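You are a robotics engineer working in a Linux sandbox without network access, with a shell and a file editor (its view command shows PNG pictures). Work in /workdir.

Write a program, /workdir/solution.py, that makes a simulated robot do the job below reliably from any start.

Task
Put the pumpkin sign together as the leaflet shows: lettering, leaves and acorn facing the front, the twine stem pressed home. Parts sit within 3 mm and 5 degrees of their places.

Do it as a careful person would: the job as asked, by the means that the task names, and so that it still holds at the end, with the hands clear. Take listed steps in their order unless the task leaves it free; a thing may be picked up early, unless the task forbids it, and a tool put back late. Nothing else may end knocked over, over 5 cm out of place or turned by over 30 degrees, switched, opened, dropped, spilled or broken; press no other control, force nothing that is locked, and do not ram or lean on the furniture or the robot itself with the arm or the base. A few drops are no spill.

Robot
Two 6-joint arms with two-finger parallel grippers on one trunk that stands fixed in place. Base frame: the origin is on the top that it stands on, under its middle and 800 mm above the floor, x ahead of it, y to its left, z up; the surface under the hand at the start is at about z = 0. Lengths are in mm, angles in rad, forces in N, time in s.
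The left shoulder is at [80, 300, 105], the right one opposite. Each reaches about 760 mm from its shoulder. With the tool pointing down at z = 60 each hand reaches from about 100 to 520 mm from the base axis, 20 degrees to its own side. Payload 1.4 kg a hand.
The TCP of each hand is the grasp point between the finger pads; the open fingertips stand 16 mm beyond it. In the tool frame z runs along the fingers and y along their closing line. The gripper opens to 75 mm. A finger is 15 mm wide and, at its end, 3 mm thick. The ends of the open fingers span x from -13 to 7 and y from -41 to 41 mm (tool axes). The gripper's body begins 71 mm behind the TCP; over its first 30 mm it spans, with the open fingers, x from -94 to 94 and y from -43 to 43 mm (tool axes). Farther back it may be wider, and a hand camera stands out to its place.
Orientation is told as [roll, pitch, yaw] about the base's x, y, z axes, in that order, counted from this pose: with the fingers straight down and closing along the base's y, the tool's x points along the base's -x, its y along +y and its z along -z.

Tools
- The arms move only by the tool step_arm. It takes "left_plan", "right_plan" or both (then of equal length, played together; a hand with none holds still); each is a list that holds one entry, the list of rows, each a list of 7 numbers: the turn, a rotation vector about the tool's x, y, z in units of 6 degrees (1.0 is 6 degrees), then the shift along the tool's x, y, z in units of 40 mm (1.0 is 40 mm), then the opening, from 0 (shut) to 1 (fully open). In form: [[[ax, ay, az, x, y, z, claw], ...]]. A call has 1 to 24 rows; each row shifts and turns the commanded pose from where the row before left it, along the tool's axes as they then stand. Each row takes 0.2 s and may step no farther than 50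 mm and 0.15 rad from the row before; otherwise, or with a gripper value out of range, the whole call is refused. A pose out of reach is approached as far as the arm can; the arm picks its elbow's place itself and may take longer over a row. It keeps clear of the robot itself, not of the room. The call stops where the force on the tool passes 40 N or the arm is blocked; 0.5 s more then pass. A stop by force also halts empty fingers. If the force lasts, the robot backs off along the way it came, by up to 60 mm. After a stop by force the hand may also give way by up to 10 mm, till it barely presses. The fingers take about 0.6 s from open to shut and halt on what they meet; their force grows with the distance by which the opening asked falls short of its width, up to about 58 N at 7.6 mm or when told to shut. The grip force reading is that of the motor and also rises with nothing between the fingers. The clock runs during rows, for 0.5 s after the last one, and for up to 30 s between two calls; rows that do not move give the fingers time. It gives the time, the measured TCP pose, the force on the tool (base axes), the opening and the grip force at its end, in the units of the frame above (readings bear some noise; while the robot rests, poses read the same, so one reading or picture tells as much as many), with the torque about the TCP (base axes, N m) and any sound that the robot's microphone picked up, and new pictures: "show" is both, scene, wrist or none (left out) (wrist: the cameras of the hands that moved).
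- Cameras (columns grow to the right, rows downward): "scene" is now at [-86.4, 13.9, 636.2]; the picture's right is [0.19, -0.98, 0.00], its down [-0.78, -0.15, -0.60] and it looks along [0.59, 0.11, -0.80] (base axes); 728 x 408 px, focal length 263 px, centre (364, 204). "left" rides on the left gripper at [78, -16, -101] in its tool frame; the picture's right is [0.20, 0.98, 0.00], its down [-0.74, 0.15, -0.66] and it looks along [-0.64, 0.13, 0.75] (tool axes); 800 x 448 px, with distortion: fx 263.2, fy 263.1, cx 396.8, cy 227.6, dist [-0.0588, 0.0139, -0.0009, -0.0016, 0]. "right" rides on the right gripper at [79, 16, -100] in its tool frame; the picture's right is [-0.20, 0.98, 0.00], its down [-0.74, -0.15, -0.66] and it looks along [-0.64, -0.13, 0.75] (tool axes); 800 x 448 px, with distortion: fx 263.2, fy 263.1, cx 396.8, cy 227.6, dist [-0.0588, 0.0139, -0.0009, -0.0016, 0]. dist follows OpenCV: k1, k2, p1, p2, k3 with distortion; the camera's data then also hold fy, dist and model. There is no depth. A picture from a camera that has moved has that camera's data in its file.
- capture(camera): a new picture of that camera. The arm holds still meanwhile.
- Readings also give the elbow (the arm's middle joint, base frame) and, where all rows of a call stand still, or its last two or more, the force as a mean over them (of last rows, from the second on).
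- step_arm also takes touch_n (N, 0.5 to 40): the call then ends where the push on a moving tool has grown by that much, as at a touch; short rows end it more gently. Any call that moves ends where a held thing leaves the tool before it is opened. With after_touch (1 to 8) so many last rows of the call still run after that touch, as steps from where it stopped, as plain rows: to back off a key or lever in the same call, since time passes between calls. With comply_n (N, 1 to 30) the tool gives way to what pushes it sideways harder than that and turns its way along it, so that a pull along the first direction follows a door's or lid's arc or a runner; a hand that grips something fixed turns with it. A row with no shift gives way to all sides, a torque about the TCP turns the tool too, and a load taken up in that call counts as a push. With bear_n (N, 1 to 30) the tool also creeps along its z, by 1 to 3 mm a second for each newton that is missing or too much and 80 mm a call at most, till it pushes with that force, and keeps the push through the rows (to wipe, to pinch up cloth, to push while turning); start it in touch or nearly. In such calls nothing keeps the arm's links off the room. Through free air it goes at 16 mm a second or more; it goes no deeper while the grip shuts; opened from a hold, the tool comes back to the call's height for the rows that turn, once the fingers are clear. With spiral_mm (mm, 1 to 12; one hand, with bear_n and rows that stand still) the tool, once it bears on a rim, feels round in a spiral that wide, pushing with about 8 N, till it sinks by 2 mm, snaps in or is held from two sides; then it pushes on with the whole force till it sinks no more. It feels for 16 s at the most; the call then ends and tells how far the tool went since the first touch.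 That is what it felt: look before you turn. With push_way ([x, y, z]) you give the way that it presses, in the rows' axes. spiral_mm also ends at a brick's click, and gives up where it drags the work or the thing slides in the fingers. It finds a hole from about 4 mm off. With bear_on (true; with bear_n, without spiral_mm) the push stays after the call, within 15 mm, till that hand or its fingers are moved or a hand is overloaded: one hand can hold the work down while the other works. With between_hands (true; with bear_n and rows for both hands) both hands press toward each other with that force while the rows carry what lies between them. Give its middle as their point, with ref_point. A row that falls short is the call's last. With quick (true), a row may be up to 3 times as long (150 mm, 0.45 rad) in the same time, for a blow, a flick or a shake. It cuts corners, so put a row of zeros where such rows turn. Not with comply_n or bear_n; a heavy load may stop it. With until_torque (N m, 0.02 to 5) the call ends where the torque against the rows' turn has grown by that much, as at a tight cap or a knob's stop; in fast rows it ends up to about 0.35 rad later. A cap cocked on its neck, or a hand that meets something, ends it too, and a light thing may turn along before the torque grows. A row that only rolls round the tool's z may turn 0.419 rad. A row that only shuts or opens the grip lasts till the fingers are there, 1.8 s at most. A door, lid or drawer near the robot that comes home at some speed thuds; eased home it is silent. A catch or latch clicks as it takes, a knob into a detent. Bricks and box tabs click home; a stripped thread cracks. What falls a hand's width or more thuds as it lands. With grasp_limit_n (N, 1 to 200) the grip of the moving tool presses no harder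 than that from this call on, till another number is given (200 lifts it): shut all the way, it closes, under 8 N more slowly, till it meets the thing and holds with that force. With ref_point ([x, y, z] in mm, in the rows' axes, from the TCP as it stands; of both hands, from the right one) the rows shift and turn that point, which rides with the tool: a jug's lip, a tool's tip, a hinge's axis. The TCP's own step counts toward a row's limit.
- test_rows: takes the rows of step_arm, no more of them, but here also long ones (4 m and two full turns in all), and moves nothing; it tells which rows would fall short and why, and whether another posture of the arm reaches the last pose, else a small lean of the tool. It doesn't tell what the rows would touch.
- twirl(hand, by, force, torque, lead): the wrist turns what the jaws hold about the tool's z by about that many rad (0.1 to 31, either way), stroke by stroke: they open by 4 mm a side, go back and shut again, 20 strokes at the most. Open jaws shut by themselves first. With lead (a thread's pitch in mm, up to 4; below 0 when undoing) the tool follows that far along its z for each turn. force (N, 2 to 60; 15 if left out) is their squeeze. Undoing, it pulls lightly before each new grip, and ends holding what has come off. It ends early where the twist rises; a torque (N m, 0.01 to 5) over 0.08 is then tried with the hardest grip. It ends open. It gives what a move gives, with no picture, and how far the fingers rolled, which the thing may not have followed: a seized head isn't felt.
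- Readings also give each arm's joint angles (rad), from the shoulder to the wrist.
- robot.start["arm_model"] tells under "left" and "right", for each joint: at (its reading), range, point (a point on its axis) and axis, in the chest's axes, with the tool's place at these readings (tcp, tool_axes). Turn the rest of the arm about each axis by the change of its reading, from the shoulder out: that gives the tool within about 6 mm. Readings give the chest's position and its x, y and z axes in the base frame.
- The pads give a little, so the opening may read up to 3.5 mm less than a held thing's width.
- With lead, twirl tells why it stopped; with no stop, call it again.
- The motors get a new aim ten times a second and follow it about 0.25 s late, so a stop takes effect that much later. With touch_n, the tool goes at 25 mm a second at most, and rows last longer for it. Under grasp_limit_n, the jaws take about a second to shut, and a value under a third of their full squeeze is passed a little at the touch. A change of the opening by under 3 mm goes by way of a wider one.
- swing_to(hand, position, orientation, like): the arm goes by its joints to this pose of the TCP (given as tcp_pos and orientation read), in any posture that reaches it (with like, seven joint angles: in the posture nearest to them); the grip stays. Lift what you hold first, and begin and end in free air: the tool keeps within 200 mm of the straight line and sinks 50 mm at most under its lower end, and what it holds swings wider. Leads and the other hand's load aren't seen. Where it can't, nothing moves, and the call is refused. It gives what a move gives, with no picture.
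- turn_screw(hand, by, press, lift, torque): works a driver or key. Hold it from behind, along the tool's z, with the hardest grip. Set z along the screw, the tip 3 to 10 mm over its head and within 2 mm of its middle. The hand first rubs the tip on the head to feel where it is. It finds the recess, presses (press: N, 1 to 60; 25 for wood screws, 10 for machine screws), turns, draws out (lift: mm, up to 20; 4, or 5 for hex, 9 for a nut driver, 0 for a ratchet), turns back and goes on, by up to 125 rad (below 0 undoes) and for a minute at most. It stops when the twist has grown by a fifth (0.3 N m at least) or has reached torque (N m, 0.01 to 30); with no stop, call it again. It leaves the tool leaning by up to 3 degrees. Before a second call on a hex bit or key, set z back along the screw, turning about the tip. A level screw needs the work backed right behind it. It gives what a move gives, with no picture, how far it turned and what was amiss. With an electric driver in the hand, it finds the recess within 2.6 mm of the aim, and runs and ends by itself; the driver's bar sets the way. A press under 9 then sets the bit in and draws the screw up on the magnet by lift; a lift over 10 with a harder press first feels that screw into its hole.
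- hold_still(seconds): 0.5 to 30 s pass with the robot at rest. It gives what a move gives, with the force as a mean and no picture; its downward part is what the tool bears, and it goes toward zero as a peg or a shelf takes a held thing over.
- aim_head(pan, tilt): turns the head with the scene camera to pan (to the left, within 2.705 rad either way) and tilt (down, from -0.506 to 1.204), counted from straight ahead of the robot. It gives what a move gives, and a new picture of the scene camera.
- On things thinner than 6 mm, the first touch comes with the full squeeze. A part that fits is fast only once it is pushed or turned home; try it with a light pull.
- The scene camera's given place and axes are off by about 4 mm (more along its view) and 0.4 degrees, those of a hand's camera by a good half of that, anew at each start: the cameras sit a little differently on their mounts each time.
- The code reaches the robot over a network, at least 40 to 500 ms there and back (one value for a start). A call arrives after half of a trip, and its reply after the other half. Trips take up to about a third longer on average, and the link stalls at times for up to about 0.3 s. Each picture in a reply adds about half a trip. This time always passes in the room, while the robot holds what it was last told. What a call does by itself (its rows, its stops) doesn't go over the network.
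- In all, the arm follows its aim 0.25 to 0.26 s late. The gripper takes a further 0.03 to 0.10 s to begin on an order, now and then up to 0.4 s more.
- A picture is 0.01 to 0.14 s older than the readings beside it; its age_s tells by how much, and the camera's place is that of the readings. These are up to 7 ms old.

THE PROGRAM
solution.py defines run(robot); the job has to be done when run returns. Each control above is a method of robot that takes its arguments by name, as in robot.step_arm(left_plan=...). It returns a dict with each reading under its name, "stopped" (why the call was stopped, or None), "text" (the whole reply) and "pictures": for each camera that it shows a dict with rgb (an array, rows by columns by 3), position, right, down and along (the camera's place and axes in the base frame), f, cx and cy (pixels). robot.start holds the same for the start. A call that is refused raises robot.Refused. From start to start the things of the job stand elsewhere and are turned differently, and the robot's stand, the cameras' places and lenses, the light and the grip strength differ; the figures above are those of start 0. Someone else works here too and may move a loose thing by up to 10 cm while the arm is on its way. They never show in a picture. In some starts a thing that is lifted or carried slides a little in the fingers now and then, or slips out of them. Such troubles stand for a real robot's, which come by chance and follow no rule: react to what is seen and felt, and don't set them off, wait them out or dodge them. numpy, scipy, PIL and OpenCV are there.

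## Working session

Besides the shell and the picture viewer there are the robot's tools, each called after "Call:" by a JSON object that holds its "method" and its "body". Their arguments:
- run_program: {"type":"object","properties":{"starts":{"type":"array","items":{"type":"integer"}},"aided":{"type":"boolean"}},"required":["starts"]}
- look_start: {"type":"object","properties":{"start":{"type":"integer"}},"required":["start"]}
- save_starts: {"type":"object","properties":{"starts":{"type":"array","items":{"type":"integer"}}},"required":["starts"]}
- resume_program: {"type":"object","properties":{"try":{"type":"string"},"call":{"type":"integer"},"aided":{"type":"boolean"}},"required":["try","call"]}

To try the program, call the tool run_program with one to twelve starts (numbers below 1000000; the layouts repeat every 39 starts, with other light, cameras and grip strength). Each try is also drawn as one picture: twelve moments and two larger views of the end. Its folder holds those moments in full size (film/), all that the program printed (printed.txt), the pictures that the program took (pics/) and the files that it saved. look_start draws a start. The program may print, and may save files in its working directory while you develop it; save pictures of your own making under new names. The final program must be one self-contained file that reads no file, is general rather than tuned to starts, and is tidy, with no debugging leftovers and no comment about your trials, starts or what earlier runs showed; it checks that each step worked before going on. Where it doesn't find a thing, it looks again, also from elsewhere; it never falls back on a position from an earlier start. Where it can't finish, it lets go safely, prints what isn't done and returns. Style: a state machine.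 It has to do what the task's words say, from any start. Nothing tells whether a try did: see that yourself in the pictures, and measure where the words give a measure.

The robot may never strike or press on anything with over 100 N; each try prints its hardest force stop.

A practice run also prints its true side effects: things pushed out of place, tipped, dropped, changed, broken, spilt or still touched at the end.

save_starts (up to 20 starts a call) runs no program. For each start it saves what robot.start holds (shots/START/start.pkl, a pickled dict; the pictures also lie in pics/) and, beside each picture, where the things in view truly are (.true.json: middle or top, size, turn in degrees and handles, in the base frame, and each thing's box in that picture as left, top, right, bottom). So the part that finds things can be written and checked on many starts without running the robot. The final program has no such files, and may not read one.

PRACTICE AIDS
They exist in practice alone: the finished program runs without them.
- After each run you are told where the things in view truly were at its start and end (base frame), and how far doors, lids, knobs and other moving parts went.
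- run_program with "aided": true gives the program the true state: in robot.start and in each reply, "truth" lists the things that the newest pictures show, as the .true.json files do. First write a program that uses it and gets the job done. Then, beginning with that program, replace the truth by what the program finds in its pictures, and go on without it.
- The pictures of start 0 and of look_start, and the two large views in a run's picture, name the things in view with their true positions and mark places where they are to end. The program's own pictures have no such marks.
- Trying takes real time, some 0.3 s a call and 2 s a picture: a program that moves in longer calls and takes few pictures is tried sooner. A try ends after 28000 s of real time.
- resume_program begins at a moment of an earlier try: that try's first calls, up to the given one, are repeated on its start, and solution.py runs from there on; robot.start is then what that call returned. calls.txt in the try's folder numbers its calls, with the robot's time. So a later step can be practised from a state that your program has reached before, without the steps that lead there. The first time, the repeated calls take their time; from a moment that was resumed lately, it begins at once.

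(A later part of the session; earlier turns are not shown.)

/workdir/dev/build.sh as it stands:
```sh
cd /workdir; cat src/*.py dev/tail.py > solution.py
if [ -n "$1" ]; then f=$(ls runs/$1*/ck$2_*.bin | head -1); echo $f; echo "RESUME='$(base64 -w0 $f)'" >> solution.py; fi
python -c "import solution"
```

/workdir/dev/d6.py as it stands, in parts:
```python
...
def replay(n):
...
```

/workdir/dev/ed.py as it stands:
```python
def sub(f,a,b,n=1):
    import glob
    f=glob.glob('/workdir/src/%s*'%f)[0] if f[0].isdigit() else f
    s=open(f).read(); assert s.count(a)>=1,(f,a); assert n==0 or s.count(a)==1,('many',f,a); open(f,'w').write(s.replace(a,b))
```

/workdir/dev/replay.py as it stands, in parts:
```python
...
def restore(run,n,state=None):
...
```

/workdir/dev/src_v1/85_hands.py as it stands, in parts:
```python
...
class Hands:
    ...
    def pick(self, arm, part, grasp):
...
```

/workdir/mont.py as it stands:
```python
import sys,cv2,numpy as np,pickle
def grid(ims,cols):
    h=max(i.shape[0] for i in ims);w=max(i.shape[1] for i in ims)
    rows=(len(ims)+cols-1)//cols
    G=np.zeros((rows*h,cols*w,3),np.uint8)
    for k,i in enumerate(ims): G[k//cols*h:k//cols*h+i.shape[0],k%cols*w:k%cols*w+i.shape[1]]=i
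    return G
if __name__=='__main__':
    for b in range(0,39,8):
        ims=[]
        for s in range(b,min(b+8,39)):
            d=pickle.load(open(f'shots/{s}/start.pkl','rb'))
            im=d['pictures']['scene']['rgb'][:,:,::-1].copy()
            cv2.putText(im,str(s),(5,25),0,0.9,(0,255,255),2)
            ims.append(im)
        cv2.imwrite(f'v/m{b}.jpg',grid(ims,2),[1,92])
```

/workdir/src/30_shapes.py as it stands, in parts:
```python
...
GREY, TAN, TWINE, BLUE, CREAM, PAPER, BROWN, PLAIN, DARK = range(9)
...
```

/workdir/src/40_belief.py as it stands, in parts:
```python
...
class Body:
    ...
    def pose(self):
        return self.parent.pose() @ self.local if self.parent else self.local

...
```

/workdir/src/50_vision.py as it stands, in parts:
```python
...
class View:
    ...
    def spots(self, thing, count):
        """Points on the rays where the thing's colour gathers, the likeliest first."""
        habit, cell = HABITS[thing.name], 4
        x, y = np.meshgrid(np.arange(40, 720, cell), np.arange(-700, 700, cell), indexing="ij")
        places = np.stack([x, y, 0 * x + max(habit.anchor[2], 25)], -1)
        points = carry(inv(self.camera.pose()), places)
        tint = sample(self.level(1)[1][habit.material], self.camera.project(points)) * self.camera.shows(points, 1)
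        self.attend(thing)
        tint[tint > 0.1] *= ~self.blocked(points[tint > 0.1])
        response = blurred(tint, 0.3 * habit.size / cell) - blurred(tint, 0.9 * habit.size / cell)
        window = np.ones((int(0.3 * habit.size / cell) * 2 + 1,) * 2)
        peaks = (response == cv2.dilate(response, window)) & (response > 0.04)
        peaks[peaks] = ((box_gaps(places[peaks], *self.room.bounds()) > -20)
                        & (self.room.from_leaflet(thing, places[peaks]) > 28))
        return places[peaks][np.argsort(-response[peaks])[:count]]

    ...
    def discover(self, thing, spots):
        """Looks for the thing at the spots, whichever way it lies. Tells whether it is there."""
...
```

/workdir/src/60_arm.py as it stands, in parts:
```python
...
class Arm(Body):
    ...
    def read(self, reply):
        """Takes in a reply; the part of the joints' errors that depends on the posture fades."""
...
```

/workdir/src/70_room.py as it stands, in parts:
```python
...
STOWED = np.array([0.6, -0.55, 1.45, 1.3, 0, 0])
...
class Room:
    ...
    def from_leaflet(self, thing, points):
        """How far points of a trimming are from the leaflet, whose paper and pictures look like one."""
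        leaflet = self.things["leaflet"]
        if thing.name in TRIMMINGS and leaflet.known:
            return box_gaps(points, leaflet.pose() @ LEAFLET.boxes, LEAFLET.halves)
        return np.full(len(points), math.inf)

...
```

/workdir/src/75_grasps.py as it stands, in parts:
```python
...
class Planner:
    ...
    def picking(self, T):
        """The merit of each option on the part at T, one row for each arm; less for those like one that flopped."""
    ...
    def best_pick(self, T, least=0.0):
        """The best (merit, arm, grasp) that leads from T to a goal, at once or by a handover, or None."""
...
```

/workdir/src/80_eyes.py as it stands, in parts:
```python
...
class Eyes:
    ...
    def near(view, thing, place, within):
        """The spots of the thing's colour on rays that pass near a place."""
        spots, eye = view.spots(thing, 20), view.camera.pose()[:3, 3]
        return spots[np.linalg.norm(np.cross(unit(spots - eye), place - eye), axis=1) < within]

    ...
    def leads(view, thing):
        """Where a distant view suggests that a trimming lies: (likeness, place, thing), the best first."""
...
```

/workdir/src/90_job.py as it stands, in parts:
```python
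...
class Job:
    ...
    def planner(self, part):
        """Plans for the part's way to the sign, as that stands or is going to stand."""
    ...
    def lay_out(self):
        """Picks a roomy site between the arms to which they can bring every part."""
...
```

```bash
cd /workdir && head -c 5000 runs/022_start93/log.txt; ls runs/022_start93/pics | head -40; cat dev/show.py dev/replay.py dev/tail.py
```

```text
   0   0 STATE wake None
   4   6    look 0 left  
   8  14    look 1 right  
   9  16 STATE survey None
  11  17    look 2 scene  
  11  17    discover foot 0.99 0.57 1.0 [239.61  10.19  27.18] [-0. -0.  1.]
  11  17    discover tray 0.84 0.5 1.0 [ 337.25 -256.38   22.54] [0. 0. 1.]
  11  17    discover rest 0.92 0.31 1.0 [292.94 243.73  20.92] [-0.  0.  1.]
  11  17    discover leaflet 1.0 0.45 1.0 [560.23  21.67 134.44] [-0.   -0.49  0.87]
  14  24    look 3 left rest:0.95/0.53/8.3 board:0.74/0.17/4.2 leafl:1.00/0.66/33.9 
  17  28    look 4 scene tray:0.83/0.50/0.6 foot:0.99/0.57/0.6 rest:0.97/0.43/0.8 board:0.86/0.20/7.3 leafl:1.00/0.44/2.4 
  17  28 inspect acorn spray [685.46 411.34  22.08]
  17  28 inspect leaf spray [ 266.19 -254.66   52.25]
  20  47    look 5 right tray:1.00/0.64/9.8 foot:0.83/0.26/23.4 leafl:1.00/0.93/33.0 
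  20  47    discover leaf spray 0.9 0.34 0.98 [ 273.06 -252.65   66.79] [ 0.   -0.01  1.  ]
  23  57    look 6 right tray:0.92/0.25/1.6 foot:0.92/0.18/2.8 leaf:0.81/0.03/0.9 leafl:0.97/0.58/4.1 
  23  57 inspect stem [ 364.02 -176.75   10.69]
  27  65    look 7 right tray:0.93/0.22/0.5 leafl:1.00/0.50/1.7 
  27  65    discover stem 0.42 -0.18 0.17 [ 421.16 -201.25    7.45] [-0.    1.   -0.04]
  30  70    look 8 right tray:1.00/0.48/0.5 leafl:1.00/0.53/2.3 
  30  70    discover stem 0.31 -0.11 0.16 [ 426.84 -199.65    8.6 ] [-0.    1.   -0.04]
  30  70 inspect acorn spray [ 227.08 -133.76   34.72]
  33  75    discover foot 0.96 0.26 0.88 [312.96  -0.39  24.92] [0. 0. 1.]
  33  75    look 9 right tray:1.00/0.32/2.0 foot:0.97/0.25/81.9 rest:0.88/0.24/3.1 board:0.91/0.21/2.9 leaf:0.81/0.14/1.2 leafl:1.00/0.57/3.2 
  33  75    discover acorn spray 0.86 0.21 1.0 [ 247.79 -126.45   26.7 ] [-0.64  0.71  0.29]
  36  85    look 10 right tray:0.98/0.71/1.1 foot:0.75/0.15/0.7 acorn:0.76/0.19/0.9 leafl:0.97/0.32/1.3 
  39  89    look 11 right tray:1.00/0.73/1.7 leaf:0.68/-0.07/1.4 leafl:0.95/0.16/2.6 
  42  93    look 12 right tray:1.00/0.34/1.2 leaf:0.87/-0.02/1.0 leafl:0.92/0.46/1.7 
  45  98    look 13 right tray:0.99/0.24/1.1 foot:0.96/0.25/1.0 rest:1.00/0.57/1.6 board:0.81/0.10/1.4 leafl:1.00/0.71/1.1 
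  48 102    look 14 right tray:0.99/0.39/1.2 foot:0.98/0.37/0.5 rest:0.89/0.42/0.5 board:0.94/0.26/0.7 leaf:0.92/0.18/1.0 acorn:0.92/0.39/0.6 leafl:1.00/0.65/1.5 
  48 102 inspect stem [254.16 138.77  10.15]
  53 117    discover tray 0.41 0.05 0.51 [ 349.69 -242.88   23.42] [0.   0.01 1.  ]
  53 117    look 15 left foot:0.90/0.26/29.8 rest:0.91/0.13/31.3 MISSED tray
  53 117    discover stem 0.59 0.06 0.55 [251.79 143.75  12.62] [ 0.    1.   -0.07]
  56 123    look 16 left tray:0.94/0.19/6.9 foot:0.95/0.54/4.0 rest:0.92/0.22/4.8 board:0.74/0.13/5.3 leafl:1.00/0.77/4.2 
  56 123    discover stem 0.75 0.28 0.36 [316.41 125.42  10.95] [ 0.    1.   -0.07]
  60 135    look 17 right tray:0.97/0.22/0.3 leafl:0.95/0.65/0.5 
  64 145    look 18 left foot:1.00/0.35/3.3 rest:0.97/0.82/3.6 board:0.90/0.30/3.2 leafl:0.98/0.66/4.0 
  68 154    look 19 right tray:0.83/0.33/0.4 leafl:0.93/0.61/0.5 
  68 154 TROUBLE not to be seen: stem
  68 154 STATE recover None
  70 159 STATE choose None
  70 159 STATE survey None
  72 161    look 20 scene tray:0.84/0.50/0.2 foot:0.98/0.60/0.1 rest:0.97/0.43/0.1 board:0.89/0.20/0.1 leafl:1.00/0.46/0.3 
  76 166    look 21 left tray:0.69/0.41/2.0 foot:0.98/0.39/1.0 rest:0.92/0.46/0.7 board:0.90/0.23/0.8 leafl:0.99/0.67/2.1 
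  79 171    look 22 scene tray:0.86/0.50/0.1 foot:0.99/0.60/0.1 rest:0.97/0.42/0.0 board:0.89/0.19/0.0 leafl:1.00/0.46/0.2 
  82 178    look 23 right tray:1.00/0.76/1.9 leaf:0.83/-0.09/1.7 
  85 182    look 24 right tray:1.00/0.69/1.3 leaf:0.76/-0.06/1.1 
  88 187    look 25 right tray:0.96/0.35/1.2 foot:0.97/0.29/0.8 leafl:1.00/0.60/1.0 
  91 192    look 26 right tray:0.98/0.58/1.3 leaf:0.85/0.03/1.0 
  94 198    look 27 right tray:0.93/0.32/1.4 foot:0.97/0.32/2.2 rest:0.78/0.12/3.1 leafl:0.94/0.61/2.3 
  94 198 inspect stem [355.06 159.6   10.69]
  99 212    look 28 right foot:0.91/0.32/2.1 rest:0.98/0.52/2.7 board:0.71/0.19/2.6 leafl:1.00/0.76/2.6 
 103 223    look 29 left rest:1.00/0.54/0.7 board:0.67/0.22/0.8 leafl:1.00/0.62/0.9 
 103 223    discover stem 0.62 0.03 0.2 [327.54 129.43  10.35] [-0.    1.   -0.05]
 106 227    look 30 left rest:0.99/0.72/1.0 board:0.93/0.25/0.8 leafl:0.92/0.69/1.3 
 110 236    look 31 right tray:0.86/0.36/1.0 foot:0.92/0.25/1.4 leafl:0.95/0.77/1.0 
 110 236 inspect stem [ 500.72 -205.9    10.84]
 113 243    look 32 right tray:1.00/0.71/0.4 foot:0.71/0.09/0.5 leafl:0.95/0.27/0.7 
 116 247    look 33 right tray:0.91/0.19/0.7 foot:0.99/0.29/0.6 leafl:0.97/0.55/1.4 
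 116 247    discover stem 0.85 0.22 0.24 [ 421.04 -209.33    7.61] [ 0.    1.   -0.07]
 116 247 TROUBLE not to be seen: stem
 116 247 STATE recover None
 118 253 STATE choose None
 118 253 STATE survey None
 120 255    look 34 scene tray:0.84/0.50/0.1 foot:0.98/0.60/0.0 rest:0.97/0.43/0.0 board:0.88/0.19/0.0 leafl:1.00/0.47/0.1 
 124 261    look 35 left re000_left.json
000_left.png
000_right.json
000_right.png
000_scene.json
000_scene.png
001_scene.json
001_scene.png
005_left.json
005_left.png
010_right.json
010_right.png
013_scene.json
013_scene.png
017_left.json
017_left.png
021_scene.json
021_scene.png
025_right.json
025_right.png
029_right.json
029_right.png
034_right.json
034_right.png
038_right.json
038_right.png
042_right.json
042_right.png
046_right.json
046_right.png
050_right.json
050_right.png
053_right.json
053_right.png
057_right.json
057_right.png
061_right.json
061_right.png
068_left.json
068_left.png
exec(open('/workdir/dev/replay.py').read())
run=sys.argv[1]; ims=[]
for a in sys.argv[2:]:
    n,*rest=a.split(':'); job,view,rgb=restore(run,int(n))
    if rest:
        t=[t for k,t in job.things.items() if k.startswith(rest[0])][0]; z=float(rest[1]) if len(rest)>1 else 3
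        im=draw(view,rgb,job.things.values(),z,carry(t.pose(),t.shape.middle*(t.name!='stem')*(len(rest)<3)),(800,448))
    else: im=cv2.resize(draw(view,rgb,job.things.values(),2),(800,448),interpolation=cv2.INTER_AREA)
    cv2.putText(im,a,(5,20),0,.6,(255,255,0),2); ims.append(im)
save(grid_(ims,2))
exec(open('/workdir/dev/common.py').read())
import re
def log(*a): os.environ.get("V") and print(*a)
def checkpoint(*a): pass
class Fake:
    Refused=Exception
    def __init__(s,start): s.start=start
_C={}
def looks(run):
    d=glob.glob('/workdir/runs/%s*'%run); assert len(d)==1,d
    if d[0] not in _C:
        _C.clear(); s,L,c=pickle.load(open(d[0]+'/looks.pkl','rb'))
        if s is None: s=pickle.load(open(sorted(glob.glob('/workdir/runs/*_start%s/looks.pkl'%re.search(r'start(\d+)',d[0])[1]),key=lambda f:(pickle.load(open(f,'rb'))[0] is None,f))[0],'rb'))[0]
        _C[d[0]]=s,L,c
    return _C[d[0]]
def restore(run,n,state=None):
    start,L,calls=looks(run); s=L[n]; job=Job(Fake(start)); B=job.eyes.belief
    pic=dict(s['pic'],rgb=cv2.imdecode(s['jpg'],1)); st=L[state] if state is not None else s
    while len(B.cov)<len(s['cov']): job.eyes.head=Camera(B,'scene',pic if s['cam']=='scene' else start['pictures']['scene'])
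    B.cov=s['cov'].astype(float); B.cov+=np.eye(len(B.cov))*1e-9
    for a,(an,of,sn,w) in zip(job.arms,s['arms']): a.angles,a.offsets,a.stance,a.width=an,of,sn,w
    for a,(b,t,e) in zip(job.arms,s.get('mounts',())): a.kinematics.base,a.kinematics.tilt,a.effort=b,t,e
    by={a.name:a for a in job.arms}|job.things
    for k,(kn,p,loc,play) in st['things'].items():
        t=job.things[k]; t.known,t.parent,t.local,t.play=kn,by.get(p),loc,play
        if isinstance(t.parent,Arm): t.parent.load=t
    cam=job.eyes.head if s['cam']=='scene' else job.eyes.hands[by[s['cam']]]
    cam.local=s['camlocal']; view=View(cam,pic,job.room); cam.wood=s['wood']; cam.note_wood=lambda x:None; view=View(cam,pic,job.room)
    return job,view,pic['rgb']
import io,zlib
def ck(run,call):
    f=glob.glob('/workdir/runs/%s*/ck%d_*.bin'%(run,call))[0]
    u=pickle.Unpickler(io.BytesIO(zlib.decompress(open(f,'rb').read()))); u.persistent_load=lambda k:None if k=='robot' else globals()[k]
    return u.load()[0]


# ================= dev only
import pickle, time, traceback, io, base64, zlib, sys
np.set_printoptions(suppress=True,linewidth=190,precision=2)
T0=time.time(); CLOCK=[0,0]; LOGF=[]; SPENT={}
def log(*a):
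    if not LOGF: LOGF.append(open('log.txt','w'))
    print('%4d %3d'%tuple(CLOCK),*[round(float(x),2) if isinstance(x,(float,np.floating)) else x for x in a],file=LOGF[0],flush=True)
class Log:
    def __init__(s,r): s.r=r; s.start=r.start; s.Refused=r.Refused; s.pic=None; s.calls=[]
    def __getattr__(s,n):
        f=getattr(s.r,n)
        def g(**k):
            t0=time.time(); CLOCK[0]+=1; r=f(**k); SPENT[n]=SPENT.get(n,0)+time.time()-t0; CLOCK[1]=r.get('t',CLOCK[1]); s.last=r
            if n=='capture': s.pic=r['pictures'][k['camera']]
            else: s.calls.append((CLOCK[0],n,k,{a:b for a,b in r.items() if a not in('pictures','truth')}))
            if r.get('stopped') or r.get('heard') or 'out of reach' in r.get('text',''): log('!!',r.get('stopped'),r.get('heard'),'out of reach' in r.get('text',''))
            return r
        return g
_look=Eyes.look; LOOKS=[]
def look(self,arm=None,*args,**kw):
    before={t:t.seen_from(arm)[0] for t in self.things.values() if t.known}
    v=_look(self,arm,*args,**kw); n=len(LOOKS)
    state=dict(cov=self.belief.cov.astype('f4'),cam=v.camera.name,wood=v.camera.wood,camlocal=v.camera.local,things={k:(t.known,t.parent and t.parent.name,t.local,t.play) for k,t in self.things.items()},arms=[(a.angles,a.offsets,a.stance,a.width) for a in self.room.arms],mounts=[(a.kinematics.base,a.kinematics.tilt,a.effort) for a in self.room.arms],pic={k:x for k,x in self.robot.pic.items() if k!='rgb'},jpg=cv2.imencode('.png',self.robot.pic['rgb'])[1],call=CLOCK[0])
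    LOOKS.append(state)
    log('   look',n,v.camera.name,' '.join('%s:%.2f/%.2f/%.1f'%(t.name[:5].strip(),s.support,s.rating/s.length,np.linalg.norm(carry(before[t],t.shape.middle)-carry(t.seen_from(arm)[0],t.shape.middle))) for t,s in v.seen.items() if t in before),'MISSED '+','.join(t.name for t in v.missed) if v.missed else '')
    return v
Eyes.look=look
class Keeper(pickle.Pickler):
    def persistent_id(s,o):
        if isinstance(o,Log): return 'robot'
        if isinstance(o,type) and globals().get(o.__name__) is o: return o.__name__
        if isinstance(o,Mesh): return next(k for k,v in globals().items() if v is o)
def checkpoint(job,state):
    log('STATE',state.__name__,job.part and job.part.name)
    f=io.BytesIO(); Keeper(f).dump((job,state.__name__,list(CLOCK))); open('ck%d_%s.bin'%(CLOCK[0],state.__name__),'wb').write(zlib.compress(f.getvalue()))
def run(robot):
    robot=Log(robot); first=()
    if 'RESUME' in globals():
        u=pickle.Unpickler(io.BytesIO(zlib.decompress(base64.b64decode(RESUME)))); u.persistent_load=lambda k:robot if k=='robot' else globals()[k]
        job,name,CLOCK[:]=u.load(); first=(getattr(job,name),); robot.start=None
    else: job=Job(robot)
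    try: job.run(*first)
    except Exception: traceback.print_exc(file=sys.stdout); log(traceback.format_exc())
    finally:
        pickle.dump((robot.start,LOOKS,robot.calls),open('looks.pkl','wb')); print('real %.0f cpu %.0f'%(time.time()-T0,time.process_time()),{k:round(v) for k,v in SPENT.items()})
```

```bash
cd /workdir && python dev/show.py 022_start93 4 7 8 11 12 32 33 31 && cp v/a.jpg v/b.jpg
```

```text
(no output)
```

View /workdir/v/b.jpg

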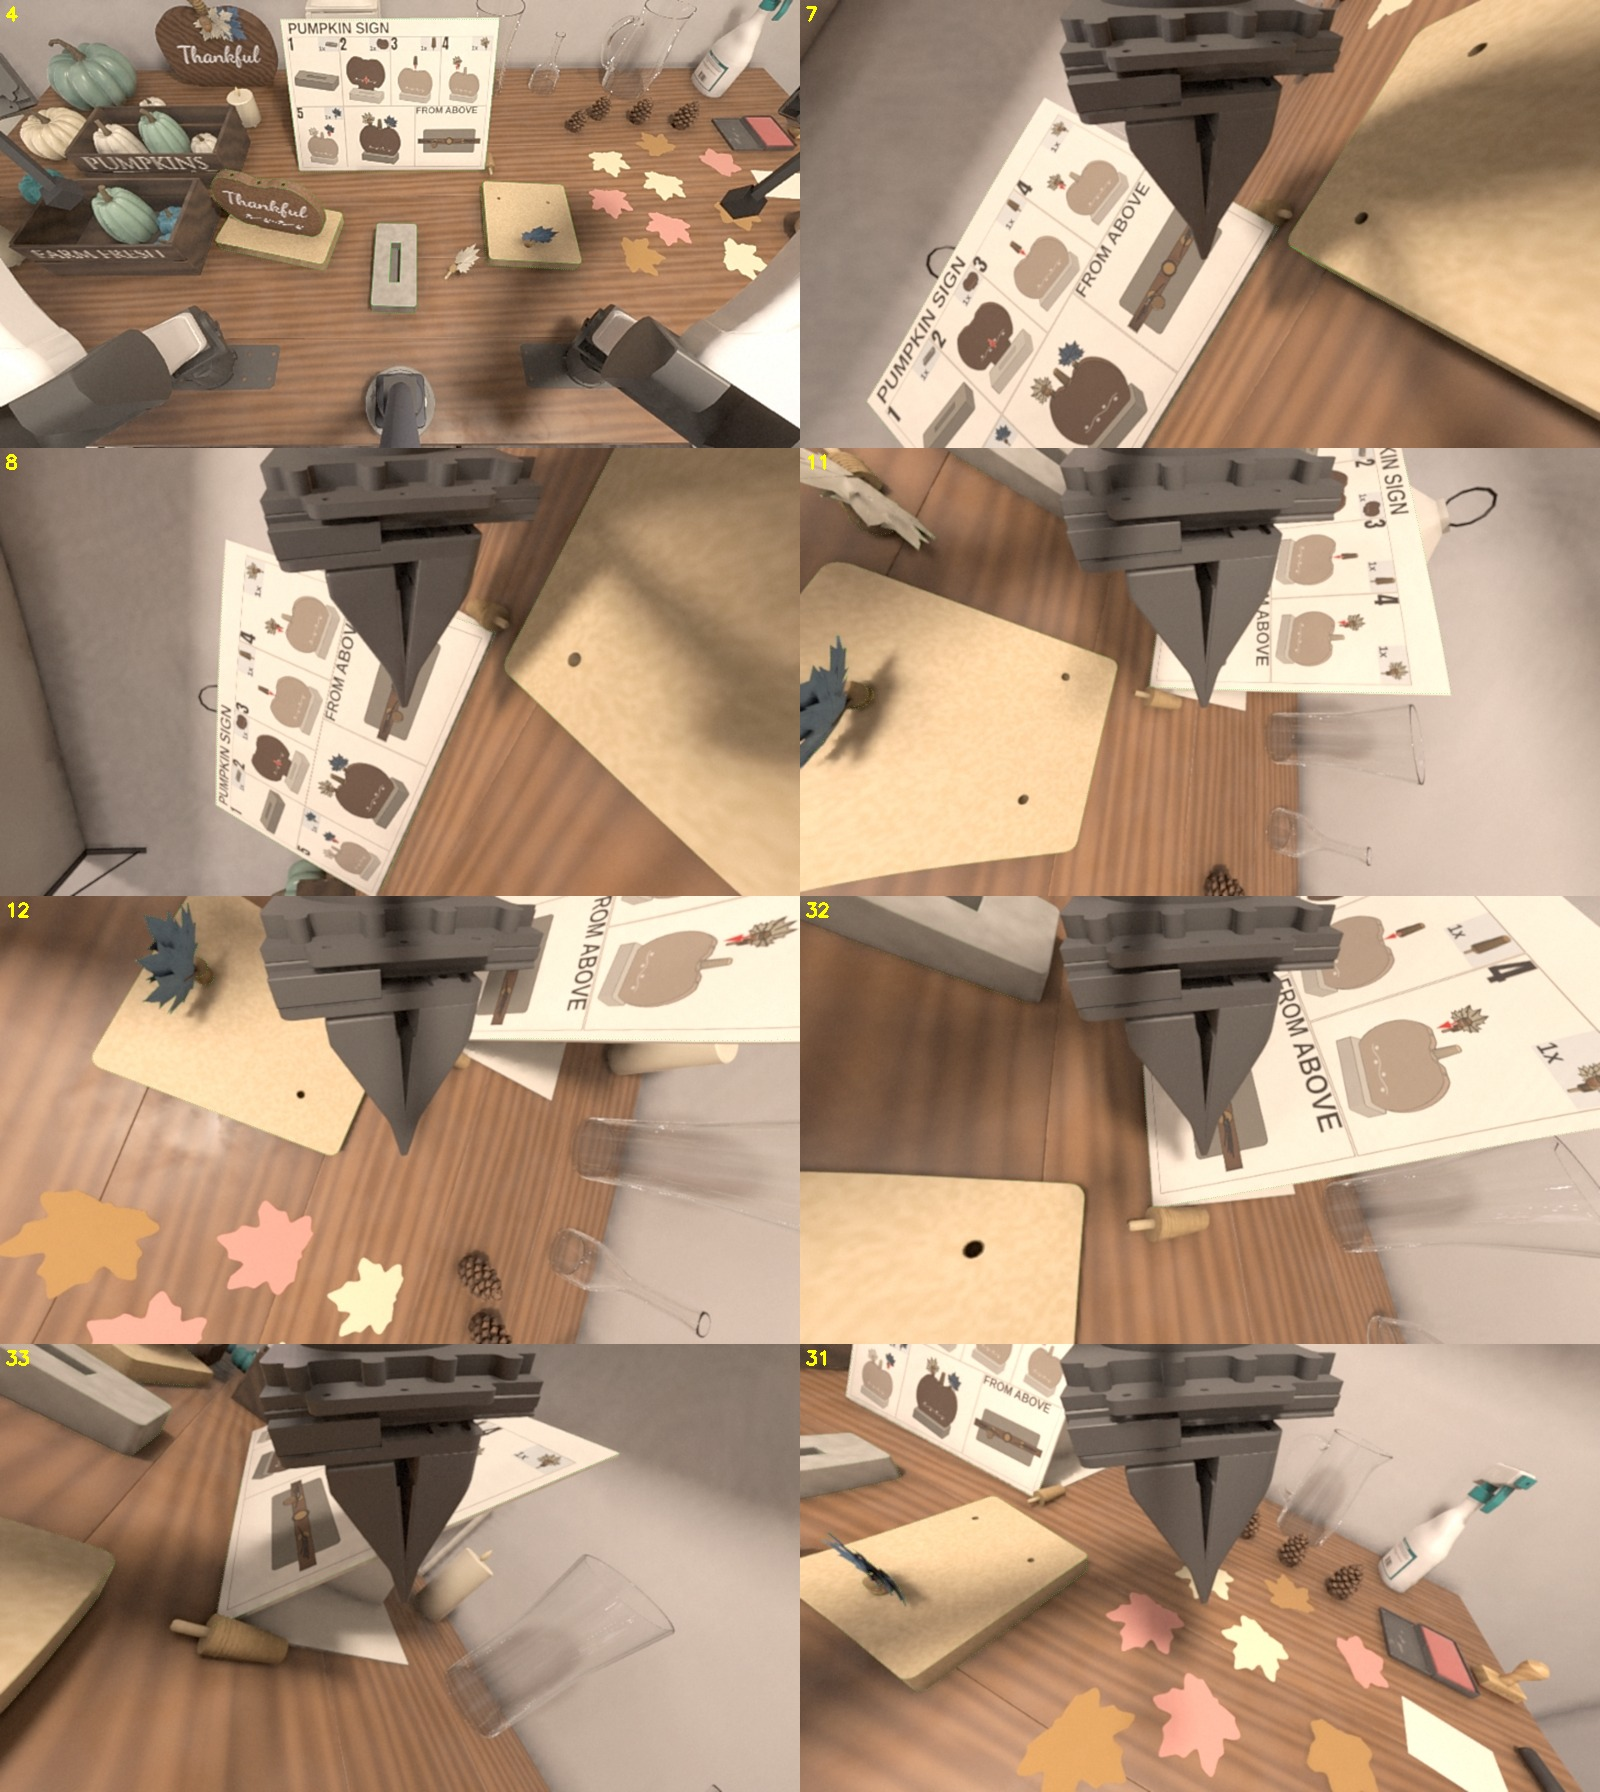

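```bash
cd /workdir && cat src/30*.py | sed -n 1,174p; cat dev/common.py | head -40; cat dev/ed.py
```

```text
# ---------------------------------------------------------------- the kit and the gripper

GREY, TAN, TWINE, BLUE, CREAM, PAPER, BROWN, PLAIN, DARK = range(9)
PEG = 18.0
TAB = 20.0
FOOT_TOP, REST_TOP, TRAY_TOP = 32.0, 27.0, 25.0
STEM_TOP = 46.0
HOLES = {"stem": (0.0, 0.0, 152.0), "acorn spray": (-46.0, 0.0, 160.0), "leaf spray": (46.0, 0.0, 160.0)}
LEAFLET_LEAN = 0.535
TRIMMINGS = "leaf spray", "acorn spray", "stem"
WEIGHTS = {"foot": 9.5, "board": 2.5, "stem": 0.2, "acorn spray": 0.1, "leaf spray": 0.1}


class Shape(Mesh):
    """A mesh with boxes (lowest and highest corner) that stand in for it as an obstacle."""

    def __init__(self, boxes, *lofts):
        super().__init__(*lofts)
        low, high = np.array(boxes, float).transpose(1, 0, 2)
        self.boxes, self.halves = frame(p=(low + high) / 2), (high - low) / 2
        share = np.linspace(0, 1, 12)[:, None, None]
        dots = (self.ends[:, 0] * share + self.ends[:, 1] * (1 - share)).reshape(-1, 3)
        dots = dots[np.argsort(-np.linalg.norm(dots - self.middle, axis=1))]
        self.dots = dots[np.unique(np.floor(dots * 4 / self.radius), axis=0, return_index=True)[1]]


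def block(material, length, width, radius, height):
    box = (-length / 2, -width / 2, 0), (length / 2, width / 2, height)
    return Shape([box], (material, slab(length, width, radius, height)))


def foot_shape():
    rings = slab(169.7, 77.7, 5.4, FOOT_TOP)[:-1]
    rings += [rounded(82, 19.1, 0, FOOT_TOP), rounded(82, 19.1, 0, 10), rounded(0, 0, 0, 10)]
    walls = [((-85, -39, 0), (85, -9.5, FOOT_TOP)), ((-85, 9.5, 0), (85, 39, FOOT_TOP)), ((-41, -10, 0), (41, 10, 10)),
             ((-85, -10, 0), (-41, 10, FOOT_TOP)), ((41, -10, 0), (85, 10, FOOT_TOP))]
    return Shape(walls, (GREY, rings))


def board_shape():
    """The pumpkin, lettered towards -y, with its origin under the tab."""
    half = np.array([(40, 0), (40, TAB), (69.5, TAB), (81.2, 28.7), (91, 42.2), (97.6, 56.2), (101.7, 71.3),
                     (103.2, 87.4), (102.2, 101.7), (99, 116.3), (93.3, 130.2), (84.6, 143.5), (72.9, 154.3),
                     (62, 160), (28.7, 160), (22.8, 157.3), (14.9, 152)])
    x, z = np.r_[half, half[::-1] * [-1, 1]].T
    back, front = np.c_[x, 0 * x + 9, z], np.c_[x, 0 * x - 9, z]
    boxes = [((-62, -9, TAB), (62, 9, 160)), ((-88, -9, TAB), (88, 9, 150)), ((-103, -9, 35), (103, 9, 130))]
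    holes = [(PLAIN, lathe([(3.57, 0.1), (0, 0.1)], place, 12)) for place in HOLES.values()]
    return Shape(boxes, (BROWN, capped(back, front)), *holes)


def peg():
    return PLAIN, lathe([(0, -PEG), (2, -PEG), (3, 1 - PEG), (3, 0)], sides=12)


def stem_shape():
    """The twine stem, with its origin where the peg begins."""
    body = lathe([(0, 0), (11.6, 0), (8.65, STEM_TOP), (0, STEM_TOP)])
    return Shape([((-11, -11, 0), (11, 11, STEM_TOP))], (TWINE, body), peg())


def spray_shape(material, side):
    """Three maple leaves that fan out to one side of a collar; the cream ones bear an acorn."""
    half = np.array([(0, -3, 39.1), (4.7, -2, 31.3), (7, -1.4, 25.7), (12.2, -2.2, 26.6), (8.7, -0.4, 9.6),
                     (23, -3.1, 18.1), (21.7, -3, 10.1), (28.2, -4.6, 11.6), (20.6, -2.2, 0.2),
                     (23.4, -3.1, -2.5), (12.8, -0.7, -8.1), (15.2, -1.5, -13.3), (0, 0.5, -11.8)])
    rim = np.r_[half, half[-2:0:-1] * [-1, 1, 1]] @ spin(0, -0.026).T
    lofts = [peg(), (TWINE, lathe([(0, 0), (7.55, 0), (7.55, 14), (0, 14)], sides=14))]
    for angle, scale, stalk, depth in (0.087, 1, 18.1, -1.3), (0.505, 0.96, 18.4, 0.95), (0.939, 0.924, 19, 3.45):
        leaf = (np.array([0 * rim, rim * scale]) + (0, depth, stalk)) @ spin(1, angle).T
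        lofts.append((material, (leaf + (0, 0, 14)) * (side, 1, 1)))
    boxes = [((-2.7, -2.7, -PEG), (2.7, 2.7, 0)), ((-6.8, -6.8, 0), (6.8, 6.8, 14)),
             ((9.5 * side - 34.5, -6, 18), (9.5 * side + 34.5, 4, 68)), ((26 * side - 13, 0, 8), (26 * side + 13, 3, 18))]
    if material == CREAM:
        nut = [(0, 13.7), (4, 17.2), (7.9, 21.4), (9.3, 31.4), (10.5, 33.8), (9.4, 39.5), (0, 39.6)]
        lofts.append((PLAIN, lathe(nut, (-2.8, -12.1, 0), 12)))
        boxes.append(((-12, -22, 16), (7, 0, 39)))
    return Shape(boxes, *lofts)


def leaflet_shape():
    """The leaflet's sheet in its own plane, with the stand behind it."""
    rim = np.array([(-210, 0, 0), (210, 0, 0), (210, 0, 303), (-210, 0, 303)], float)
    return Shape([((-210, 0, -30), (210, 166, 303))], (PAPER, [0 * rim + rim.mean(0), rim]))


def finger_shape(side):
    """One finger in the tool's axes, with its pad at y = 0."""
    cuts = [(-62, -97, 2.3, 25), (-54, -97, 2, 24.7), (-30, -45, 2, 14.4), (-11.6, -25.3, 0, 7.2),
            (0, -17.5, 0, 5.1), (12, -7, 0, 3), (15.5, -3.5, 0, 2.4)]
    rings = np.array([[(7.3, inner, z), (7.3, outer, z), (back, min(outer, inner + 12), z), (back, inner, z)]
                      for z, back, inner, outer in cuts])
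    return Mesh((DARK, capped(*rings[:, ::side] * (1, side, 1))))


def finger_pair(width):
    return Mesh(*((DARK, np.array(FINGERS[side].lofts[0][1]) + side * width / 2 * Y) for side in FINGERS))


FOOT, BOARD, STEM, LEAFLET = foot_shape(), board_shape(), stem_shape(), leaflet_shape()
ACORN_SPRAY, LEAF_SPRAY = spray_shape(CREAM, -1), spray_shape(BLUE, 1)
REST, TRAY = block(TAN, 220, 120, 7.5, REST_TOP), block(TAN, 170, 190, 7.6, TRAY_TOP)
LADEN_REST = Mesh(*REST.lofts, (BROWN, np.array(BOARD.lofts[0][1]) + (REST_TOP - TAB) * Z))
FINGERS = {side: finger_shape(side) for side in (1, -1)}
PALM = Mesh((DARK, np.array(slab(110, 92, 0, 38)) + (-45, 0, -90)))

HAND_MIDDLE, HAND_WEIGHT = (-25, 0, -125), 12.0

# Balls (x, y, z, radius) that cover a finger, and the rest of the hand.
FINGER_BALLS = np.array([(5, 1.3, 13.5, 2.3), (-2, 1.3, 13.5, 2.3), (4, 2, 6, 3), (-9, 2, 6, 3), (4, 3, -3, 4),
                         (-16, 3, -3, 4), (2, 4, -14, 6), (-23, 4, -14, 6), (0, 7, -28, 9), (-18, 7, -28, 9),
                         (-36, 7, -28, 9), (-3, 13, -50, 14), (-30, 13, -50, 14), (-58, 11, -48, 14),
                         (-86, 12, -56, 14)])
HAND_BALLS = np.array([(x, y, -74, 21) for x in (-10, -45, -82) for y in (-27, 0, 27)]
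                      + [(-44, 0, -105, 36), (-44, 0, -135, 36), (10, 0, -108, 14), (45, 0, -108, 18)], float)


class Habit(NamedTuple):
    """How a thing shows from afar (colour, its middle and size) and the ways that it may lie on a surface."""
    mesh: Mesh
    material: int
    anchor: tuple
    size: float
    stances: np.ndarray
    rise: float = 0.3
    tilt: float = 0.002

    def looseness(self, T, slide, turn):
        """The covariance of a pose T that is free to slide and turn on the table."""
        level = frame(T[:3, :3].T, self.anchor)
        rise, tilt = (min(self.rise, 0.5), min(self.tilt, 0.04)) if T[2, 2] > 0.99 else (self.rise, self.tilt)
        return sigmas_about(level, (slide, slide, rise), (tilt, tilt, turn))


def all_round(poses, yaws=np.arange(12) * math.pi / 6):
    return np.array([turned(2, yaw) @ T for T in poses for yaw in yaws])


def tumbled(shape, count=40):
    """The shape resting on the table in all manner of tilts."""
    k = np.arange(count) + 0.5
    poses = turned(0, np.arccos(1 - 2 * k / count)) @ turned(2, k * 2.39996)
    return [shift(z=-carry(T, shape.points)[:, 2].min()) @ T for T in poses]


def resting(up, height):
    """The pose in which a thing's own direction up points upwards."""
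    return shift(z=height) @ frame(rot(unit(np.cross(up, Z)) * angle_between(up, Z)))


def spray_stances(shape, *usual):
    fine = np.arange(24) * math.pi / 12
    return np.r_[all_round(tumbled(shape)), all_round([np.eye(4), *usual], fine)]


HALF_TURN = np.arange(9) * math.pi / 9
HABITS = {
    "leaflet": Habit(LEAFLET, PAPER, (0, 0, 150), 300,
                     all_round([shift(z=3) @ turned(0, -LEAFLET_LEAN)], (-1.8, -1.57, -1.3)), 4, 0.015),
    "tray": Habit(TRAY, TAN, (0, 0, 20), 150, all_round([np.eye(4)], HALF_TURN - math.pi)),
    "rest": Habit(LADEN_REST, TAN, (0, -25, 20), 130, all_round([np.eye(4)], HALF_TURN - math.pi)),
    "foot": Habit(FOOT, GREY, (0, 0, 25), 100, all_round([np.eye(4)], HALF_TURN - math.pi)),
    "board": Habit(BOARD, BROWN, (0, 0, 90), 150,
                   all_round([shift(z=14) @ turned(0, side * math.pi / 2) for side in (1, -1)]), 10, 0.12),
    "stem": Habit(STEM, TWINE, (0, 0, 22), 30, np.r_[
        all_round([shift(z=11.6) @ turned(0, 1.635)]), [np.eye(4), shift(z=PEG), shift(z=STEM_TOP) @ turned(0, math.pi)]],
        2, 0.05),
    "acorn spray": Habit(ACORN_SPRAY, CREAM, (-9, 0, 42), 50, spray_stances(
        ACORN_SPRAY, resting((-0.64, 0.71, 0.3), 9), resting((0.34, 0.85, 0.41), 11), resting((0, -1, -0.16), 9.7)),
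        5, 0.2),
    "leaf spray": Habit(LEAF_SPRAY, BLUE, (9, 0, 42), 50, spray_stances(LEAF_SPRAY), 5, 0.2),
}
import sys,os,pickle,json,glob,time
os.environ.setdefault('OMP_NUM_THREADS','1');os.environ.setdefault('OPENBLAS_NUM_THREADS','1')
sys.path.insert(0,'/workdir')
for _f in sorted(glob.glob('/workdir/src/*.py')): exec(compile(open(_f).read(),_f,'exec'))
from mont import grid as grid_
np.set_printoptions(suppress=True,linewidth=170,precision=3)
def cam_T(p): return frame(Rotation.from_matrix(np.c_[p['right'],p['down'],p['along']]).as_matrix(),p['position'])
def read_T(r,h): return frame(Rotation.from_euler('xyz',r[h+'_orientation']).as_matrix()@FINGERS_DOWN,r[h+'_tcp_pos'])
def Km(p): return np.array([[p['f'],0,p['cx']],[0,p.get('fy',p['f']),p['cy']],[0,0,1.]])
def proj_raw(p,P):
    x=P[...,0]/P[...,2];y=P[...,1]/P[...,2];k1,k2,p1,p2,_=p.get('dist',np.zeros(5));r=x*x+y*y;s=1+k1*r+k2*r*r
    return np.stack([(x*s+2*p1*x*y+p2*(r+2*x*x))*p['f']+p['cx'],(y*s+p1*(r+2*y*y)+2*p2*x*y)*p.get('fy',p['f'])+p['cy']],-1)
def ortho(p,Tcam,Tplane,xr,yr,res):
    u,v=np.meshgrid(np.arange(xr[0],xr[1],res),np.arange(yr[1],yr[0],-res))
    P=carry(inv(Tcam)@Tplane,np.c_[u.ravel(),v.ravel(),0*u.ravel()]); uv=proj_raw(p,P).astype('f4'); uv[P[:,2]<10]=-9
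    uv=uv.reshape(u.shape+(2,)); return cv2.remap(p['rgb'],uv[...,0],uv[...,1],cv2.INTER_CUBIC)
def gam(im,g=.7): return (255*(np.clip(im,0,255)/255.)**g).astype('uint8')
def save(im,n='a'): cv2.imwrite(f'/workdir/v/{n}.jpg',np.ascontiguousarray(im[:,:,::-1]),[1,92])
def draw(view,rgb,things,z=2,crop=None,size=None,flip=True):
    im=cv2.resize(gam(rgb),None,fx=z,fy=z,interpolation=cv2.INTER_CUBIC); c=view.camera
    for t in things:
        if isinstance(t,tuple): mesh,T=t
        else:
            if not t.known: continue
            view.attend(t); mesh,T=t.shape,t.seen_from(c)[0]
        m=Marks(view,mesh,T,2.5/min(z,2)*1.5)
        for u in (c.project(carry(T,m.places))+.5)*z-.5: cv2.circle(im,(int(round(u[0])),int(round(u[1]))),1 if z>2 else 0,(0,255,0),-1)
    if crop is not None:
        u=np.clip(c.project(carry(inv(c.pose()),crop))*z,np.array(size)/2,np.array(im.shape[1::-1])-np.array(size)/2); im=cv2.getRectSubPix(im,size,(float(int(u[0])),float(int(u[1]))))
    return np.ascontiguousarray(im[::-1,::-1]) if flip and c.parent else im
def log(*a): pass
def sub(f,a,b,n=1):
    import glob
    f=glob.glob('/workdir/src/%s*'%f)[0] if f[0].isdigit() else f
    s=open(f).read(); assert s.count(a)>=1,(f,a); assert n==0 or s.count(a)==1,('many',f,a); open(f,'w').write(s.replace(a,b))
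```

```bash
cd /workdir && python - <<'E'
exec(open('dev/ed.py').read())
sub('50',"(self.room.from_leaflet(thing, places[peaks]) > 28))","(self.room.from_leaflet(thing, places[peaks]) > 28 * (habit.material == CREAM)))")
E
cat > dev/t1.py <<'E'
exec(open('/workdir/dev/replay.py').read())
os.environ['V']='1'
for n in (4,7,8,11,12,31,32,33):
    job,view,rgb=restore('022_start93',n); st=job.things['stem']; st.known=False
    print(n,view.spots(st,5).round().tolist(), [(round(l[0],2),l[1].round()) for l in job.eyes.leads(view,st)])
    view.discover(st,job.eyes.near(view,st,np.array([500,-205,10.]),80)[:2])
job.eyes.head=job.eyes.head or 1
for a in job.arms: a.angles=STOWED*(a.side,1,1,1,1,1)
job.lay_out()
p=job.planner(st); pick=p.best_pick(st.pose()); print(pick and (pick[0],pick[1].name,pick[2].width), p.picking(st.pose()).max(1))
E
python dev/t1.py; grep -n "stem" runs/018_start93/log.txt | head -30
```

```text
4 [[480, -200, 25], [264, 328, 25], [268, -244, 25], [220, -96, 25], [352, -168, 25]] [(0.08, array([ 365., -177.,   11.]))]
   discover stem 0.951977 0.19280699664794357 0.7714285714285715 [ 497.741 -202.005   10.538] [ 0.     0.997 -0.078]
7 [[336, -244, 25], [416, -192, 25], [496, -200, 25], [416, -236, 25], [412, -264, 25]] []
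   discover stem 0.44906116 -0.16607066731573536 0.15966386554621848 [ 421.176 -201.184    7.368] [-0.004  0.999 -0.038]
8 [[496, -204, 25], [420, -200, 25], [332, -220, 25], [416, -232, 25], [412, -276, 25]] [(0.07, array([ 507., -203.,    7.]))]
   discover stem 0.35677603 -0.06236220961987086 0.29464285714285715 [ 431.347 -197.816    9.222] [-0.003  0.998 -0.064]
11 [[492, -208, 25], [232, -104, 25], [280, -248, 25]] [(0.29, array([ 502., -204.,   10.]))]
   discover stem 0.8786859 0.30428406637457417 1.0 [ 502.376 -204.403    9.489] [-0.003  0.998 -0.059]
12 [[516, -212, 25], [280, -252, 25]] []
   discover stem 0.9375 0.23423167310984264 0.19047619047619047 [ 503.677 -205.422    7.94 ] [ 0.002  0.996 -0.088]
31 [[476, -220, 25], [248, -344, 25], [332, -352, 25], [300, -348, 25], [356, -352, 25]] [(0.08, array([ 504., -207.,   12.]))]
   discover stem 0.7514472 0.1111684949230207 0.6481481481481481 [ 502.014 -208.699   10.483] [ 0.007  0.997 -0.079]
32 [[492, -208, 25]] [(0.37, array([ 503., -206.,    9.]))]
   discover stem 0.81461865 0.3816695153481142 1.0 [ 503.478 -206.022    9.106] [ 0.009  0.998 -0.061]
33 [[352, 100, 25], [380, 176, 25], [372, 148, 25], [488, -212, 25], [428, -212, 25]] [(0.2, array([ 503., -206.,   10.]))]
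   discover stem 0.8676218 0.2009213387626882 1.0 [ 503.259 -206.321    9.928] [ 0.004  0.998 -0.063]
   site 220 20 2.1671523081950657 2.1671523081950657
site [220.  20.   0.]
(np.float64(1.135901260445164), 'right', 6) [0.389 1.876]
23:  34  88 inspect stem [ 504.68 -200.43   10.04]
25:  37  98    discover stem 0.8 0.39 1.0 [ 504.89 -200.96    9.61] [ 0.    1.   -0.06]
26:  41 108    look 11 right tray:0.94/0.41/0.7 foot:0.95/0.27/0.6 stem:0.88/0.17/0.8 leafl:0.87/0.20/0.5 
28:  45 119    look 12 right rest:0.72/0.16/0.5 board:0.95/0.23/0.3 stem:0.97/0.44/0.6 leafl:1.00/0.45/0.7 
134: 211 425 STATE fetch stem
135: 218 444    look 57 right tray:1.00/0.80/0.8 stem:0.82/0.37/1.8 leafl:0.97/0.03/2.7 
137: 218 444 STATE move_aside stem
138: 221 448    look 58 right tray:1.00/0.82/1.1 stem:0.74/0.33/1.1 leafl:1.00/0.32/0.9 
140: 225 457    look 59 right tray:0.99/0.68/0.6 stem:0.85/0.27/0.7 leafl:0.98/0.55/1.5 
142: 230 461    look 60 right tray:0.99/0.63/1.4 stem:0.72/0.15/2.0 
145: 233 465 take right stem width 4.5 6 miss [ 0.25 -0.09  0.92  0.    0.   -0.01]
148: 238 469 STATE deliver stem
150: 242 478    look 61 right tray:0.96/0.76/0.5 board:0.86/0.20/0.8 stem:0.81/0.01/0.5 leafl:0.99/0.60/1.0 MISSED foot
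153: 251 487    look 62 right tray:0.93/0.70/1.1 rest:0.78/0.14/2.5 board:0.91/0.19/1.2 stem:0.86/0.16/2.0 leafl:1.00/0.59/2.3 
154: 251 487 STATE choose stem
156: 251 487 STATE fetch stem
157: 256 499    look 63 right tray:0.97/0.28/0.6 stem:0.72/0.42/1.2 leafl:0.98/0.62/1.0 
159: 261 509    look 64 right foot:0.74/-0.06/1.2 stem:0.93/0.18/0.8 leafl:1.00/0.60/1.1 
161: 265 513    look 65 right foot:0.68/-0.06/0.6 stem:0.89/0.11/0.8 leafl:1.00/0.58/0.8 
164: 268 517 take right stem width 17.9 20 miss [ 0.14  0.32 -0.45 -0.    0.   -0.  ]
167: 274 522    look 66 right foot:0.67/-0.05/0.8 stem:0.88/0.17/1.3 leafl:1.00/0.58/0.9 
168: 274 522 STATE deliver stem
171: 274 522 STATE insert stem
175: 281 539    look 68 left tray:0.92/0.32/2.1 board:0.84/0.25/1.4 stem:0.92/0.23/2.8 
176: 282 539    look 69 left tray:0.95/0.33/0.1 board:0.83/0.25/0.0 stem:0.90/0.26/0.0 
177: 283 539    look 70 right board:0.85/0.29/0.9 stem:0.92/0.18/0.2 
180: 287 543    look 71 left tray:0.92/0.33/0.3 board:0.83/0.25/0.1 stem:0.75/0.18/0.5 
181: 288 543    look 72 right board:0.90/0.31/0.2 stem:0.91/0.17/0.0 
184: 291 546    look 73 left tray:0.94/0.33/0.2 board:0.82/0.23/0.1 stem:0.80/0.20/0.6 
185: 292 546    look 74 right board:0.87/0.30/0.6 stem:0.87/0.17/0.0 
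```

```bash
cd /workdir; sh dev/build.sh; grep -n -E "TROUBLE|STATE|!!|regain" runs/022_start76/log.txt | cut -c1-170 | head -70; grep -n -E "TROUBLE|STATE|!!|regain" runs/022_start66/log.txt | cut -c1-170 | head -60
```

```text
1:   0   0 STATE wake None
4:   9  16 STATE survey None
24:  36  84 STATE lay_out None
38:  36  84 STATE choose None
39:  36  84 STATE move_aside acorn spray
52:  65 147 STATE deliver acorn spray
57:  78 166 STATE choose acorn spray
58:  78 166 STATE fetch foot
71:  97 191 STATE deliver foot
73:  98 195 !! stopped in row 12 (left hand): the held thing left the tool; the commanded pose is now the measured one None False
74:  98 195 TROUBLE the left arm was stopped: stopped in row 12 (left hand): the held thing left the tool; the commanded pose is now the measured one
75:  98 195 STATE recover foot
76: 102 202 STATE choose foot
79: 104 203 STATE fetch foot
93: 121 238 TROUBLE the foot is not where it was
94: 121 238 STATE recover foot
95: 123 245 STATE choose foot
96: 123 245 STATE fetch foot
118: 158 295 STATE deliver foot
124: 172 316 STATE choose foot
125: 172 316 STATE fetch board
139: 205 365 STATE deliver board
141: 205 365 STATE insert board
178: 255 416 STATE press board
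194: 271 429 STATE release board
198: 278 437 STATE choose board
200: 278 437 STATE fetch stem
212: 306 476 STATE deliver stem
215: 307 480 !! stopped in row 12 (left hand): the held thing left the tool; the commanded pose is now the measured one None False
216: 307 480 TROUBLE the left arm was stopped: stopped in row 12 (left hand): the held thing left the tool; the commanded pose is now the measured one
217: 307 480 STATE recover stem
218: 311 487 STATE choose stem
224: 317 496 STATE fetch stem
227: 320 500 STATE move_aside stem
239: 341 526 STATE deliver stem
244: 353 541 STATE choose stem
246: 353 541 STATE fetch stem
270: 394 602 STATE deliver stem
273: 394 602 STATE insert stem
302: 430 643 STATE press stem
306: 435 647 !! None snap False
315: 442 652 STATE release stem
319: 449 659 STATE choose stem
322: 449 659 STATE fetch acorn spray
334: 472 696 STATE deliver acorn spray
338: 472 696 STATE insert acorn spray
366: 511 741 STATE press acorn spray
374: 519 746 STATE release acorn spray
378: 526 754 STATE choose acorn spray
382: 526 754 STATE fetch leaf spray
394: 552 791 STATE deliver leaf spray
399: 552 791 STATE insert leaf spray
401: 556 797    regain leaf spray 0.55 0.48 0.76 [-24.08   3.5   67.76  -0.12   1.64  -0.19]
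407: 564 809    regain leaf spray 0.59 0.54 0.66 [-21.1    4.86  72.8   -0.09   1.63  -0.24]
432: 587 830 STATE press leaf spray
440: 595 836 STATE release leaf spray
444: 602 844 STATE choose leaf spray
449: 602 844 STATE review None
454: 618 889 STATE choose None
459: 618 889 STATE finish None
1:   0   0 STATE wake None
4:   9  17 STATE survey None
31:  54 129 STATE lay_out None
45:  54 129 STATE choose None
46:  54 129 STATE move_aside acorn spray
58:  77 180 STATE deliver acorn spray
63:  91 199 STATE choose acorn spray
64:  91 199 STATE fetch foot
76: 111 228 STATE deliver foot
78: 112 235 TROUBLE the foot has slipped from the left hand
79: 112 235 STATE recover foot
80: 113 236 !! stopped (left hand): the held thing left the tool; the commanded pose is now the measured one None False
81: 118 247 STATE choose foot
84: 120 248 STATE fetch foot
97: 152 297 STATE deliver foot
103: 164 311 STATE choose foot
104: 164 311 STATE fetch board
117: 193 350 STATE deliver board
133: 225 395 STATE deliver board
135: 225 395 STATE insert board
164: 265 447 STATE press board
172: 273 454 STATE release board
176: 280 462 STATE choose board
178: 280 462 STATE fetch stem
190: 306 503 STATE deliver stem
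193: 306 503 STATE insert stem
220: 342 551 STATE press stem
224: 347 556 !! None snap False
233: 354 561 STATE release stem
237: 361 569 STATE choose stem
240: 361 569 STATE fetch acorn spray
245: 372 595 TROUBLE the acorn spray is not where it was
246: 372 595 STATE recover acorn spray
247: 374 602 STATE choose acorn spray
250: 374 602 STATE fetch acorn spray
253: 378 609 STATE move_aside acorn spray
257: 388 630 TROUBLE the right arm finds no free way
258: 388 630 STATE recover acorn spray
259: 391 638 STATE choose acorn spray
262: 391 638 STATE fetch acorn spray
273: 417 670    regain acorn spray 0.29 0.11 0.24 [38.72  4.83 85.95  0.01 -1.9   0.04]
275: 417 670 STATE deliver acorn spray
279: 417 670 STATE insert acorn spray
294: 442 705    regain acorn spray 0.67 0.72 0.87 [-0.8  -0.48  0.72 -0.01 -0.03  0.02]
306: 451 715 STATE press acorn spray
314: 459 722 STATE release acorn spray
318: 466 730 STATE choose acorn spray
322: 466 730 STATE fetch leaf spray
334: 495 773 STATE deliver leaf spray
339: 495 773 STATE insert leaf spray
341: 499 779    regain leaf spray 0.52 0.58 0.48 [-33.25  -5.88  63.94   0.     1.4    0.12]
349: 511 799    regain leaf spray 0.75 0.8 0.39 [-20.07   0.11  91.29  -0.04   1.99  -0.06]
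354: 517 806    regain leaf spray 0.72 0.81 0.38 [-29.75   1.88  83.36  -0.08   1.81  -0.11]
371: 533 822 STATE press leaf spray
379: 541 829 STATE release leaf spray
383: 548 836 STATE choose leaf spray
388: 548 836 STATE review None
393: 565 884 STATE choose None
398: 565 884 STATE finish None
```

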